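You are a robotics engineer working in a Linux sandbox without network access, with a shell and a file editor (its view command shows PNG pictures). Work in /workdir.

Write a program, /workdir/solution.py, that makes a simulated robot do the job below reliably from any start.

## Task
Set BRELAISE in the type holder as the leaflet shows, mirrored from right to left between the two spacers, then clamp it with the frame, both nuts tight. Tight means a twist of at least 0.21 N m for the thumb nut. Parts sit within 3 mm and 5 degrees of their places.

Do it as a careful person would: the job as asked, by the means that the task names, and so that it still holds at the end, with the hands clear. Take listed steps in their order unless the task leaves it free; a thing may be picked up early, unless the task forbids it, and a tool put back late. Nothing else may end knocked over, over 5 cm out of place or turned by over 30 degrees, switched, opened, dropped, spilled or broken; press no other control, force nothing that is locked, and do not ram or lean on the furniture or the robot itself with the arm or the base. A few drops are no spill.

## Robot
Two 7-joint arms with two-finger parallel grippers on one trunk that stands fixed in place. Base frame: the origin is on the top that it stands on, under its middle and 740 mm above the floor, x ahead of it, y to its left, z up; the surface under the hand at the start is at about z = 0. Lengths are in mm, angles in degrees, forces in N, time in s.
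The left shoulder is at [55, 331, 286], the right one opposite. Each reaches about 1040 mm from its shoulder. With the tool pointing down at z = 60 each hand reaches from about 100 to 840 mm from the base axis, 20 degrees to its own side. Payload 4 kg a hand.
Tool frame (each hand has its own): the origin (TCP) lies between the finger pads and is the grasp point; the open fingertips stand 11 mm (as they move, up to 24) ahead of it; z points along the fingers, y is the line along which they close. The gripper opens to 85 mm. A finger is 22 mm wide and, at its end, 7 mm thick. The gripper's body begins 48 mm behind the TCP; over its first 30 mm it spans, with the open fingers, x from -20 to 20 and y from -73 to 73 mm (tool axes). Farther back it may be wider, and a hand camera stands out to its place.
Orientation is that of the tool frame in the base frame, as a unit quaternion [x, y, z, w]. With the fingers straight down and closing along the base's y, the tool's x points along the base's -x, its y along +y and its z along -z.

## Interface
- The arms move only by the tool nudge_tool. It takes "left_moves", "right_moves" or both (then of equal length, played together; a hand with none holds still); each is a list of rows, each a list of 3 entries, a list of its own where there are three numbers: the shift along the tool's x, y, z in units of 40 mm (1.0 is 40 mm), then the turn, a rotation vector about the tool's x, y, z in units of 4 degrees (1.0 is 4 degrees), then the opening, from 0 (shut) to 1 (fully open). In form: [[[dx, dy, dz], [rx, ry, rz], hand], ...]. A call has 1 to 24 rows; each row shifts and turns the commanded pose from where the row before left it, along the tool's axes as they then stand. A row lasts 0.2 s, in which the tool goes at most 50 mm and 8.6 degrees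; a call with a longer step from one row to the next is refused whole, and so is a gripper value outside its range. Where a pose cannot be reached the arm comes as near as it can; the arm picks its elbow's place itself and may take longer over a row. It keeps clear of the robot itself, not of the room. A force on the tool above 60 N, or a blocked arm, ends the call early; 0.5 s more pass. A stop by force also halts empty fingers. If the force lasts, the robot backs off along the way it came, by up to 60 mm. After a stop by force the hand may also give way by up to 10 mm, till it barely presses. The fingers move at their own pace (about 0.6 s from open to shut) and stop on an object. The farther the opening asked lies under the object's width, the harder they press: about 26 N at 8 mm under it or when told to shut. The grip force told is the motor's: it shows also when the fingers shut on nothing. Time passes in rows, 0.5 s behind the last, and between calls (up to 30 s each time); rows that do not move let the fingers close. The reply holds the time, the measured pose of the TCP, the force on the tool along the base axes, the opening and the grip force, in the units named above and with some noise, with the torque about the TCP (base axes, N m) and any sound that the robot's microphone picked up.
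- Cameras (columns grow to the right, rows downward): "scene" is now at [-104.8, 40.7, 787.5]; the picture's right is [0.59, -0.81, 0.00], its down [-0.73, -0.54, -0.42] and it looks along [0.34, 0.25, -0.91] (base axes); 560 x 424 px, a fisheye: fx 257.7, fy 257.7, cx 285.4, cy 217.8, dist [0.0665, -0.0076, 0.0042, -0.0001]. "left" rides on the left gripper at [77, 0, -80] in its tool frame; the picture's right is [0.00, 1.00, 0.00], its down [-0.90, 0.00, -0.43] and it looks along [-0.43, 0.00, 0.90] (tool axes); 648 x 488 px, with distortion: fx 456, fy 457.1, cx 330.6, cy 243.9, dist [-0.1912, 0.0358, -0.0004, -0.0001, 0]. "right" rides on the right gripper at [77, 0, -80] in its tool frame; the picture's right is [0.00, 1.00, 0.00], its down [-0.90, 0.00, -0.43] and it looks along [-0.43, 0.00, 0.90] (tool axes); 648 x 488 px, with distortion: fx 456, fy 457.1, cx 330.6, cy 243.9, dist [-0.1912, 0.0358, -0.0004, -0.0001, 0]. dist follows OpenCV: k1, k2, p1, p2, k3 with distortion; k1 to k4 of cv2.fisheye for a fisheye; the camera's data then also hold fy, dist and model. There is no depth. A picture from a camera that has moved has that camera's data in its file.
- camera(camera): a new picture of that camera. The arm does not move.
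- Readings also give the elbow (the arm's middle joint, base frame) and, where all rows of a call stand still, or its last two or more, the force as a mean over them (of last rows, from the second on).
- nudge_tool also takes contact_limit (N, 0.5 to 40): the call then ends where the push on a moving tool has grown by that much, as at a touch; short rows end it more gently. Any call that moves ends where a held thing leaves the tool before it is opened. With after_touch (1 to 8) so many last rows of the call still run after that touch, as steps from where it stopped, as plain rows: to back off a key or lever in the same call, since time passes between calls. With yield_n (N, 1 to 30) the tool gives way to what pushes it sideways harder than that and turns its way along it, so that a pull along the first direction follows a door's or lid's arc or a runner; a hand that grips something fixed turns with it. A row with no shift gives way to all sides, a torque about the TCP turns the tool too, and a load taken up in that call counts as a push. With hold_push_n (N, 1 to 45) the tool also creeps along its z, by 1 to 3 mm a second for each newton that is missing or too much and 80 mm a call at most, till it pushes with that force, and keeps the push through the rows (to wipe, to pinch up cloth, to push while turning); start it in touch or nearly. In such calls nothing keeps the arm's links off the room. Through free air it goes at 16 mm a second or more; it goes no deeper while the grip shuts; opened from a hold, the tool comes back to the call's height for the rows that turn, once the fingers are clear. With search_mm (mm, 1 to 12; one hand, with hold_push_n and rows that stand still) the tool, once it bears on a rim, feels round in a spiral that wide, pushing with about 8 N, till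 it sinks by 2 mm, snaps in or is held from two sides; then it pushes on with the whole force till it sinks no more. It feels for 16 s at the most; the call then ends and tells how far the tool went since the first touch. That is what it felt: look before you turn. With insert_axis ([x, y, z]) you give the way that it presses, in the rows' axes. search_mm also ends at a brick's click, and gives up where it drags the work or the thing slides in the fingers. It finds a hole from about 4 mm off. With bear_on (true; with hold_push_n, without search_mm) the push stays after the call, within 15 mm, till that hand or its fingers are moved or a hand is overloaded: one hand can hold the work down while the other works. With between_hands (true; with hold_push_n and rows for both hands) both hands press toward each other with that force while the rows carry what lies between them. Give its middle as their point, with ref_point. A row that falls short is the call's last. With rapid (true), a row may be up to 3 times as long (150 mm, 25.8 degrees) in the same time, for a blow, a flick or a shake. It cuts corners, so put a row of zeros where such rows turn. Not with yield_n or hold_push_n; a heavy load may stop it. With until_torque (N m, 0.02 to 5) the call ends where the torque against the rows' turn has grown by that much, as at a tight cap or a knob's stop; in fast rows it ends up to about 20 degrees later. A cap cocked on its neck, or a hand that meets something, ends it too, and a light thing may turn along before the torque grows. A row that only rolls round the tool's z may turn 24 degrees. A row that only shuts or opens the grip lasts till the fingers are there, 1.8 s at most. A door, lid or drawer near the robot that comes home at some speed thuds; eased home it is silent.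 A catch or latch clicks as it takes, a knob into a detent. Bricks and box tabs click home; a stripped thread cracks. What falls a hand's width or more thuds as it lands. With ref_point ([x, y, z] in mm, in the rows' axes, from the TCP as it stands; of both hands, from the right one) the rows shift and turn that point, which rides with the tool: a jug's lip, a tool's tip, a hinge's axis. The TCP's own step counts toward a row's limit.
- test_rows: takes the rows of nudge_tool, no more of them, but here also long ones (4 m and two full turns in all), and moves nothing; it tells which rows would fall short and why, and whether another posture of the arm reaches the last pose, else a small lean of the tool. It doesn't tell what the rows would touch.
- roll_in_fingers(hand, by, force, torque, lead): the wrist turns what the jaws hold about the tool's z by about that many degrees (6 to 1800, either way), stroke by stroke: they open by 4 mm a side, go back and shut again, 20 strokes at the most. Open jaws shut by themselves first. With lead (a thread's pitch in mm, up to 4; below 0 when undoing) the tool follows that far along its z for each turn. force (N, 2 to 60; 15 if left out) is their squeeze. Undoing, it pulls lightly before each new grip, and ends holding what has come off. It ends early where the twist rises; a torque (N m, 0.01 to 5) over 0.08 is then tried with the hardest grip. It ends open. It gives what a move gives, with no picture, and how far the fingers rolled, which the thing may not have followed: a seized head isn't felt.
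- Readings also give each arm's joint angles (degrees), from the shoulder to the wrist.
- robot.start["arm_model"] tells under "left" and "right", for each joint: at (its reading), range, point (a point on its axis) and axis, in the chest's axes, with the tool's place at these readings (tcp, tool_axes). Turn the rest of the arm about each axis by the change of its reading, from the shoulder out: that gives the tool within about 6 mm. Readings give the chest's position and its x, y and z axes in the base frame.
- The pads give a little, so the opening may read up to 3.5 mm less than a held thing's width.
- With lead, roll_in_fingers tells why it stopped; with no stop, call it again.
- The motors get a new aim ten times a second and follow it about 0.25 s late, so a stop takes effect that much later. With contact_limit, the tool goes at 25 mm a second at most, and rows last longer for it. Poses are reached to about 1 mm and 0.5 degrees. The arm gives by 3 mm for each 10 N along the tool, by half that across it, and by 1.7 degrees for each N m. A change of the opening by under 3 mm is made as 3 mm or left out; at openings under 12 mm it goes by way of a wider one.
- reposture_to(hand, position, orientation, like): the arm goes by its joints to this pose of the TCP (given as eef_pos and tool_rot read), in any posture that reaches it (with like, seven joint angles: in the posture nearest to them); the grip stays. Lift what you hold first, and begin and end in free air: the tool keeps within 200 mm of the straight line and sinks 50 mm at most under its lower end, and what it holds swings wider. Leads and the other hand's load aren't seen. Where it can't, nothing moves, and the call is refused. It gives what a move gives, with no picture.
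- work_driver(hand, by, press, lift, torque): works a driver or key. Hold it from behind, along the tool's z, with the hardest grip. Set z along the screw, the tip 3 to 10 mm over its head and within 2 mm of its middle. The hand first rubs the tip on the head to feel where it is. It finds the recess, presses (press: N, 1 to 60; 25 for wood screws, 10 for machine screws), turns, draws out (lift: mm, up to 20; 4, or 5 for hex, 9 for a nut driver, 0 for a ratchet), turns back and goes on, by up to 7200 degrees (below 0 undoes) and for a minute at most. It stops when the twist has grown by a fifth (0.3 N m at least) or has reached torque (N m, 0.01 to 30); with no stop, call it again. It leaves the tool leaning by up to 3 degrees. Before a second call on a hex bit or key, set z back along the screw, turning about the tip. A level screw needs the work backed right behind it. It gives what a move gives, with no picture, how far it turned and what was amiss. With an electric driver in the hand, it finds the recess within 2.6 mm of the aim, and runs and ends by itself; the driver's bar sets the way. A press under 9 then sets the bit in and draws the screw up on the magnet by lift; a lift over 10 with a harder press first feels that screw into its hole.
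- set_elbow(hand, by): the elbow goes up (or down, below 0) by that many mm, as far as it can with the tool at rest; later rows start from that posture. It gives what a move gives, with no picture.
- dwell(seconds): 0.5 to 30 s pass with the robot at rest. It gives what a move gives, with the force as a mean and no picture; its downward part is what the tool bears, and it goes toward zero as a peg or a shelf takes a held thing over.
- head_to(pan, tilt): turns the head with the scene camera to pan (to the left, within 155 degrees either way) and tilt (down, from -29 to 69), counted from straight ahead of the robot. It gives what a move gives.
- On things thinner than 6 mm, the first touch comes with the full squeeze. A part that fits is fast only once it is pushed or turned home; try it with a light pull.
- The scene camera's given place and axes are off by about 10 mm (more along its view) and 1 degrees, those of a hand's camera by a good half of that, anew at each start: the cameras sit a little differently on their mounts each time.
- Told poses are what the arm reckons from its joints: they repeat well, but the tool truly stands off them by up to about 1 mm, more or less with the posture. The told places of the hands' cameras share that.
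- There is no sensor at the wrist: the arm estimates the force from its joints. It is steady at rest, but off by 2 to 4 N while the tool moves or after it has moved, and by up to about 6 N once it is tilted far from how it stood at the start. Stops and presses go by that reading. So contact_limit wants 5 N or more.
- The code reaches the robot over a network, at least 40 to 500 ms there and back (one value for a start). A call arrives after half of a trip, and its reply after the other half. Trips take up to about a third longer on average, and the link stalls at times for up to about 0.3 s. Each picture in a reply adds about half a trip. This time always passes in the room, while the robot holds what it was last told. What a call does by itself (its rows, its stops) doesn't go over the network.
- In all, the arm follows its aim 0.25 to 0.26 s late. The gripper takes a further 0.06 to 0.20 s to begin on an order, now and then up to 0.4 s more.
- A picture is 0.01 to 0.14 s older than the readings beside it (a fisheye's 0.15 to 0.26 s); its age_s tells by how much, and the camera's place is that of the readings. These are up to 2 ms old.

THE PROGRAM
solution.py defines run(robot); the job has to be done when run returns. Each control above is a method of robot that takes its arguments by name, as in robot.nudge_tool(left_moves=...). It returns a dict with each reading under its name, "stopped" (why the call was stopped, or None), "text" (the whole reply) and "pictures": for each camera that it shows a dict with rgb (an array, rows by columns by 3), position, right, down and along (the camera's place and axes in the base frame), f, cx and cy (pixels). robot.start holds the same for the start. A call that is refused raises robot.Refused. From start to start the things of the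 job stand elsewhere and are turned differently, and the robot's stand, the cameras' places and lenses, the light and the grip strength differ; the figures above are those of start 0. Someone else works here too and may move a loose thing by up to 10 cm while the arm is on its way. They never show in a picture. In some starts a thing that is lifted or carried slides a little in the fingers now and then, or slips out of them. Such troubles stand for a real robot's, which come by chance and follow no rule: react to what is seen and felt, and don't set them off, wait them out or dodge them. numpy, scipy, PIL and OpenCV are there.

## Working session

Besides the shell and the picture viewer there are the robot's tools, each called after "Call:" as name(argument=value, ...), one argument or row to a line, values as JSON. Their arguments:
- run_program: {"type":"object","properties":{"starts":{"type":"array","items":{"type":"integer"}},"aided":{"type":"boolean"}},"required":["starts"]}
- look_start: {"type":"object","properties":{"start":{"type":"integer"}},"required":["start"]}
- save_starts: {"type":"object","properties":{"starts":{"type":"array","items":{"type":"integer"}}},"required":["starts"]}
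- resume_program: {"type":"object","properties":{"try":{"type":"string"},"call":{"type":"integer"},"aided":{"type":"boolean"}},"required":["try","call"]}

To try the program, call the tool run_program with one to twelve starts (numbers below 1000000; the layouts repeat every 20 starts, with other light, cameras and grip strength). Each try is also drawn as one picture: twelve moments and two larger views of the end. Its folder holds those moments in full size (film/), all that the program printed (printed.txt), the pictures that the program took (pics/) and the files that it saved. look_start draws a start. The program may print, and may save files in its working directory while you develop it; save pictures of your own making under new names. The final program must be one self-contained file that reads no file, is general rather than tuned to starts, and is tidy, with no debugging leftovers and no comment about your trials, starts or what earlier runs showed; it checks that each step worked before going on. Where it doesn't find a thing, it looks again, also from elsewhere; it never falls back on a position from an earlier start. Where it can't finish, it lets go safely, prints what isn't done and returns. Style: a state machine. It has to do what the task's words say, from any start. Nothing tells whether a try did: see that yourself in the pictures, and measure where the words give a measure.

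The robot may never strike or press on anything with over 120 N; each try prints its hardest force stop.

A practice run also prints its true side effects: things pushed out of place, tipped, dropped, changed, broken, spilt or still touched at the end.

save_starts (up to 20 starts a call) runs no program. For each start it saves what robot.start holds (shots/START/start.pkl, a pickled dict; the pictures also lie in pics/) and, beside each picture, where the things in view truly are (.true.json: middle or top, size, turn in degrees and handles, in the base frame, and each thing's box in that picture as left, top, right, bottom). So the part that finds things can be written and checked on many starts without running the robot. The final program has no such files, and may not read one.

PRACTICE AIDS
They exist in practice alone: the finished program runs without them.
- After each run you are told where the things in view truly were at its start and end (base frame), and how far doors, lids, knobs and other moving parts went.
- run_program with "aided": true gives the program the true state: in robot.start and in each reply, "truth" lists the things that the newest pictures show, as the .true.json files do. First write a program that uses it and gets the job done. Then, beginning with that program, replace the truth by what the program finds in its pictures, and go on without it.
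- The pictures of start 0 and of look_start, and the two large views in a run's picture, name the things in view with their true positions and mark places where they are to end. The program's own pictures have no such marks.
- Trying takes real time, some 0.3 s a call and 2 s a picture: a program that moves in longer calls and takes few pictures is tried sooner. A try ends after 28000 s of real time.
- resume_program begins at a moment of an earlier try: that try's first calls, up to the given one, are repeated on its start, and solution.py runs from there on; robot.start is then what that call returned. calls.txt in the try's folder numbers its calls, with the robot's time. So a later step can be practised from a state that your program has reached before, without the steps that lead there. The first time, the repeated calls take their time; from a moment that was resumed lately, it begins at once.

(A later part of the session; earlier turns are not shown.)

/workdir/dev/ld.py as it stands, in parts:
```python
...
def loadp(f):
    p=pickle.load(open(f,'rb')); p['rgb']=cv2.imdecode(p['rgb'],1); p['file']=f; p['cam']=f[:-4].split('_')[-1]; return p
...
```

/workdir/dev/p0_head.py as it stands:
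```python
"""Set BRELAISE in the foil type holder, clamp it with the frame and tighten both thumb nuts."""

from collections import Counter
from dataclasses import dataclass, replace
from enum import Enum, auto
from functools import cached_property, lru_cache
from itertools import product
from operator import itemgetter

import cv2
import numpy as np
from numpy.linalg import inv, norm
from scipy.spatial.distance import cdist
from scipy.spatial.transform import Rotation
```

View /tmp/a.png

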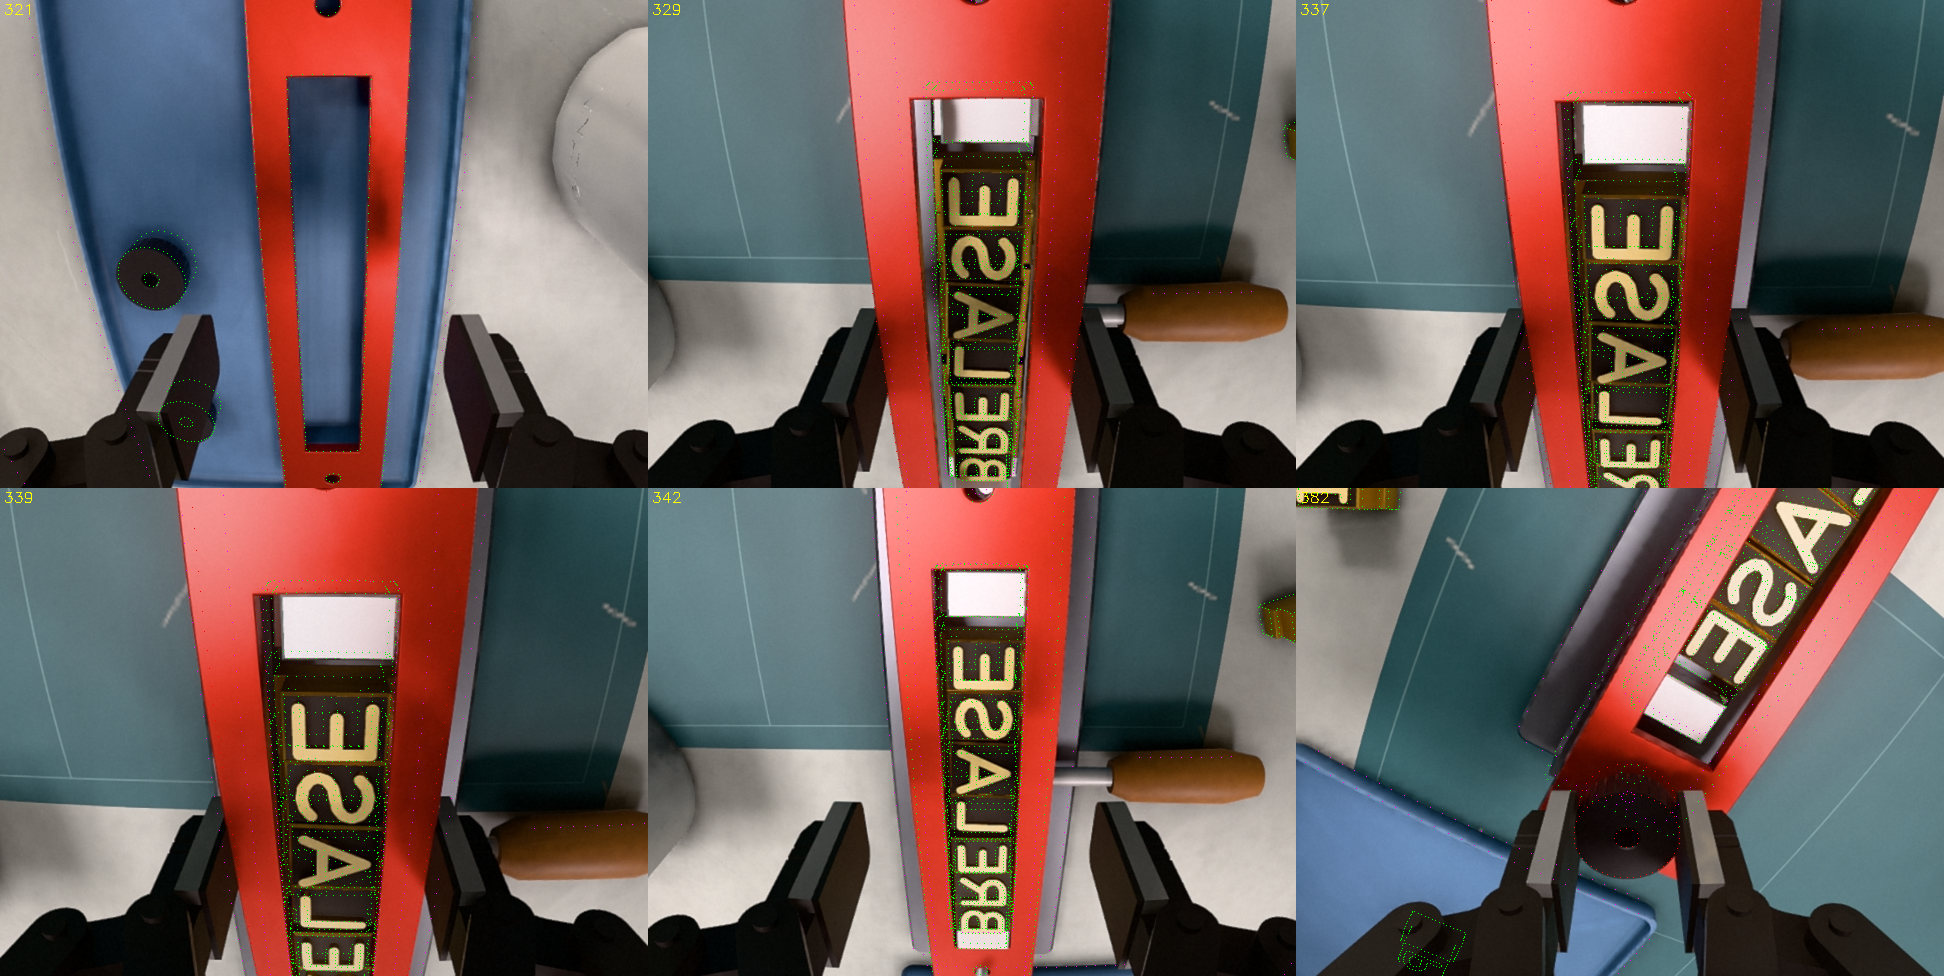

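```bash
cd /workdir/dev; python - <<'P'
from ld import *
for run,rng in (('015_start15',range(383,430)),('015_start13',range(353,371)),('015_start3',range(352,372))):
  for f in sorted(glob.glob('/workdir/runs/%s/p0*.pkl'%run)):
    n=int(f.split('/p')[-1][:4])
    if n in rng:
        p=loadp(f); h=p['cam']; r=p['reading']; e=np.array(r[h+'_eef_pos'])
        t=[t for t in p['truth'] if 'nut' in t['name'] and norm(np.array(t['centre'][:2])-e[:2])<30]
        print(run[-2:],n,e,'J7',r[h+'_joint angles'][6],'Tz',r[h+'_ft_torque'][2],[(x['centre'],x['yaw'],x['tilt'],x['foot_top_z']) for x in t])
P
grep -h roll ../runs/015_start15/log.txt | cut -c1-330 | sed -E 's/ F \[[^]]*\]//' | tail -5; cat ../runs/015_start15/printed.txt | tail -5
```

```text
15 384 [ 239.4 -143.    96.8] J7 13.5 Tz -0.12 [([240.0, -144.0, 74.0], -147.0, 0, [67.0, 82.0])]
15 386 [ 239.  -143.    76.9] J7 13.7 Tz -0.03 [([240.0, -144.0, 54.0], -147.0, 0, [47.0, 62.0])]
15 389 [ 239.8 -143.5   74.2] J7 13.7 Tz -0.06 [([241.0, -144.0, 52.0], -147.0, 0, [44.0, 59.0])]
15 391 [ 240.  -141.4   67.4] J7 147.2 Tz -0.13 [([241.0, -141.0, 44.0], -149.0, 0, [37.0, 52.0])]
15 393 [ 240.2 -141.2   66.9] J7 146.3 Tz -0.03 [([241.0, -141.0, 42.0], -150.0, 0, [35.0, 50.0])]
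15 395 [ 239.9 -140.7   65.9] J7 146.2 Tz -0.11 [([240.0, -141.0, 40.0], -151.0, 0, [33.0, 48.0])]
15 397 [ 239.6 -140.6   66. ] J7 104.3 Tz 0.03 [([240.0, -142.0, 40.0], 17.0, 0, [32.0, 47.0])]
15 400 [ 240.  -139.2  121.6] J7 107.4 Tz -0.08 [([240.0, -142.0, 40.0], 17.0, 0, [32.0, 47.0])]
15 403 [ 306.4 -305.2  244.1] J7 63.1 Tz -0.09 [([313.0, -327.0, 12.0], -90.0, 0, [4.0, 19.0])]
15 405 [ 311.8 -326.9   89.4] J7 114.0 Tz -0.09 [([313.0, -327.0, 12.0], -90.0, 0, [4.0, 19.0])]
15 412 [242.3  68.8  98.1] J7 6.2 Tz -0.09 [([243.0, 68.0, 75.0], 29.0, 0, [68.0, 83.0])]
15 414 [242.5  68.2  77.6] J7 6.2 Tz 0.0 [([243.0, 68.0, 55.0], 29.0, 0, [47.0, 62.0])]
15 416 [242.3  68.3  74.3] J7 6.1 Tz 0.02 [([243.0, 68.0, 52.0], 29.0, 0, [44.0, 59.0])]
15 418 [241.7  71.3  67.5] J7 126.9 Tz -0.13 [([243.0, 70.0, 44.0], 30.0, 0, [37.0, 52.0])]
15 420 [242.   71.3  65.6] J7 125.5 Tz -0.09 [([243.0, 70.0, 42.0], 32.0, 0, [35.0, 50.0])]
15 422 [241.8  70.4  64.9] J7 123.5 Tz -0.06 [([243.0, 71.0, 40.0], 35.0, 0, [33.0, 48.0])]
15 424 [241.5  70.9  65. ] J7 25.2 Tz -0.1 [([243.0, 71.0, 39.0], 169.0, 0, [32.0, 47.0])]
15 427 [240.6  70.1 120.9] J7 33.4 Tz -0.14 [([243.0, 71.0, 39.0], 169.0, 0, [32.0, 47.0])]
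13 355 [195.  -94.5  98. ] J7 3.3 Tz -0.07 [([195.0, -95.0, 75.0], 14.0, 0, [67.0, 83.0])]
13 357 [195.4 -94.9  77.8] J7 3.2 Tz 0.01 [([195.0, -95.0, 55.0], 14.0, 0, [47.0, 62.0])]
13 359 [195.4 -95.1  73.3] J7 3.2 Tz 0.02 [([195.0, -95.0, 50.0], 14.0, 0, [43.0, 58.0])]
13 361 [195.8 -93.6  66. ] J7 137.6 Tz -0.04 [([195.0, -94.0, 44.0], 14.0, 0, [36.0, 51.0])]
13 363 [195.8 -93.8  62.4] J7 137.0 Tz -0.02 [([195.0, -94.0, 42.0], 14.0, 0, [34.0, 49.0])]
13 365 [195.9 -94.   62.1] J7 90.7 Tz -0.05 [([195.0, -94.0, 41.0], -157.0, 0, [34.0, 49.0])]
13 367 [195.9 -94.   62.1] J7 94.3 Tz -0.11 [([195.0, -94.0, 41.0], -161.0, 0, [34.0, 49.0])]
13 370 [195.6 -94.  117.5] J7 98.5 Tz -0.1 [([195.0, -94.0, 41.0], -161.0, 0, [34.0, 49.0])]
t3 354 [194.7 -81.4  97.7] J7 2.3 Tz 0.1 [([195.0, -82.0, 75.0], 15.0, 0, [67.0, 83.0])]
t3 356 [194.7 -81.4  77.2] J7 2.2 Tz 0.14 [([195.0, -82.0, 54.0], 15.0, 0, [47.0, 62.0])]
t3 360 [194.4 -80.4  72. ] J7 2.6 Tz 0.05 [([194.0, -81.0, 49.0], 15.0, 0, [42.0, 57.0])]
t3 362 [194.5 -81.5  70.8] J7 136.1 Tz -0.04 [([195.0, -81.0, 44.0], 21.0, 0, [37.0, 52.0])]
t3 364 [194.7 -81.2  69.3] J7 135.5 Tz -0.01 [([195.0, -81.0, 42.0], 22.0, 0, [35.0, 50.0])]
t3 366 [194.9 -81.3  69.6] J7 142.3 Tz -0.01 [([195.0, -81.0, 41.0], -24.0, 0, [34.0, 49.0])]
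t3 368 [194.8 -82.   72.7] J7 -0.3 Tz 0.1 [([195.0, -81.0, 41.0], -29.0, 0, [34.0, 49.0])]
t3 371 [195.5 -80.8 128. ] J7 2.0 Tz -0.09 [([195.0, -81.0, 41.0], -29.0, 0, [34.0, 49.0])]
1179 #396 t920 roll l 0 {'by': 720, 'force': 15, 'torque': 0.3, 'lead': 1.0} [239.6, -140.6, 66.0] w 41.1 J [42, 51, -45, 93, 43, 53, 104] STOP the twist at the wrist rose to the torque asked for ['fingers rolled: 164.0', 'strokes: 3', 'stopped: the twist at the wrist rose to the torque asked for']
1305 #417 t1006 roll l 0 {'by': 720, 'force': 15, 'torque': 0.3, 'lead': 1.0} [241.7, 71.3, 67.5] w 42.1 J [14, 42, -59, 127, 56, 44, 126]  ['fingers rolled: 720.0', 'strokes: 5']
1381 #419 t1066 roll l 0 {'by': 720, 'force': 15, 'torque': 0.3, 'lead': 1.0} [242.0, 71.3, 65.6] w 41.6 J [13, 43, -60, 127, 58, 45, 125]  ['fingers rolled: 720.0', 'strokes: 5']
1464 #421 t1125 roll l 0 {'by': 720, 'force': 15, 'torque': 0.3, 'lead': 1.0} [241.8, 70.4, 64.9] w 41.6 J [14, 43, -60, 127, 59, 46, 123]  ['fingers rolled: 720.0', 'strokes: 5']
1556 #423 t1175 roll l 0 {'by': 720, 'force': 15, 'torque': 0.3, 'lead': 1.0} [241.5, 70.9, 65.0] w 42.1 J [35, 30, -28, 128, 32, 29, 25] STOP the twist at the wrist rose to the torque asked for ['fingers rolled: 242.0', 'strokes: 6', 'stopped: the twist at the wrist rose to the torque asked for']
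SET_BLOCK: the letter I doesn't go in
SET_BLOCK: the letter S doesn't seat
SET_BLOCK: the spacer doesn't seat
```

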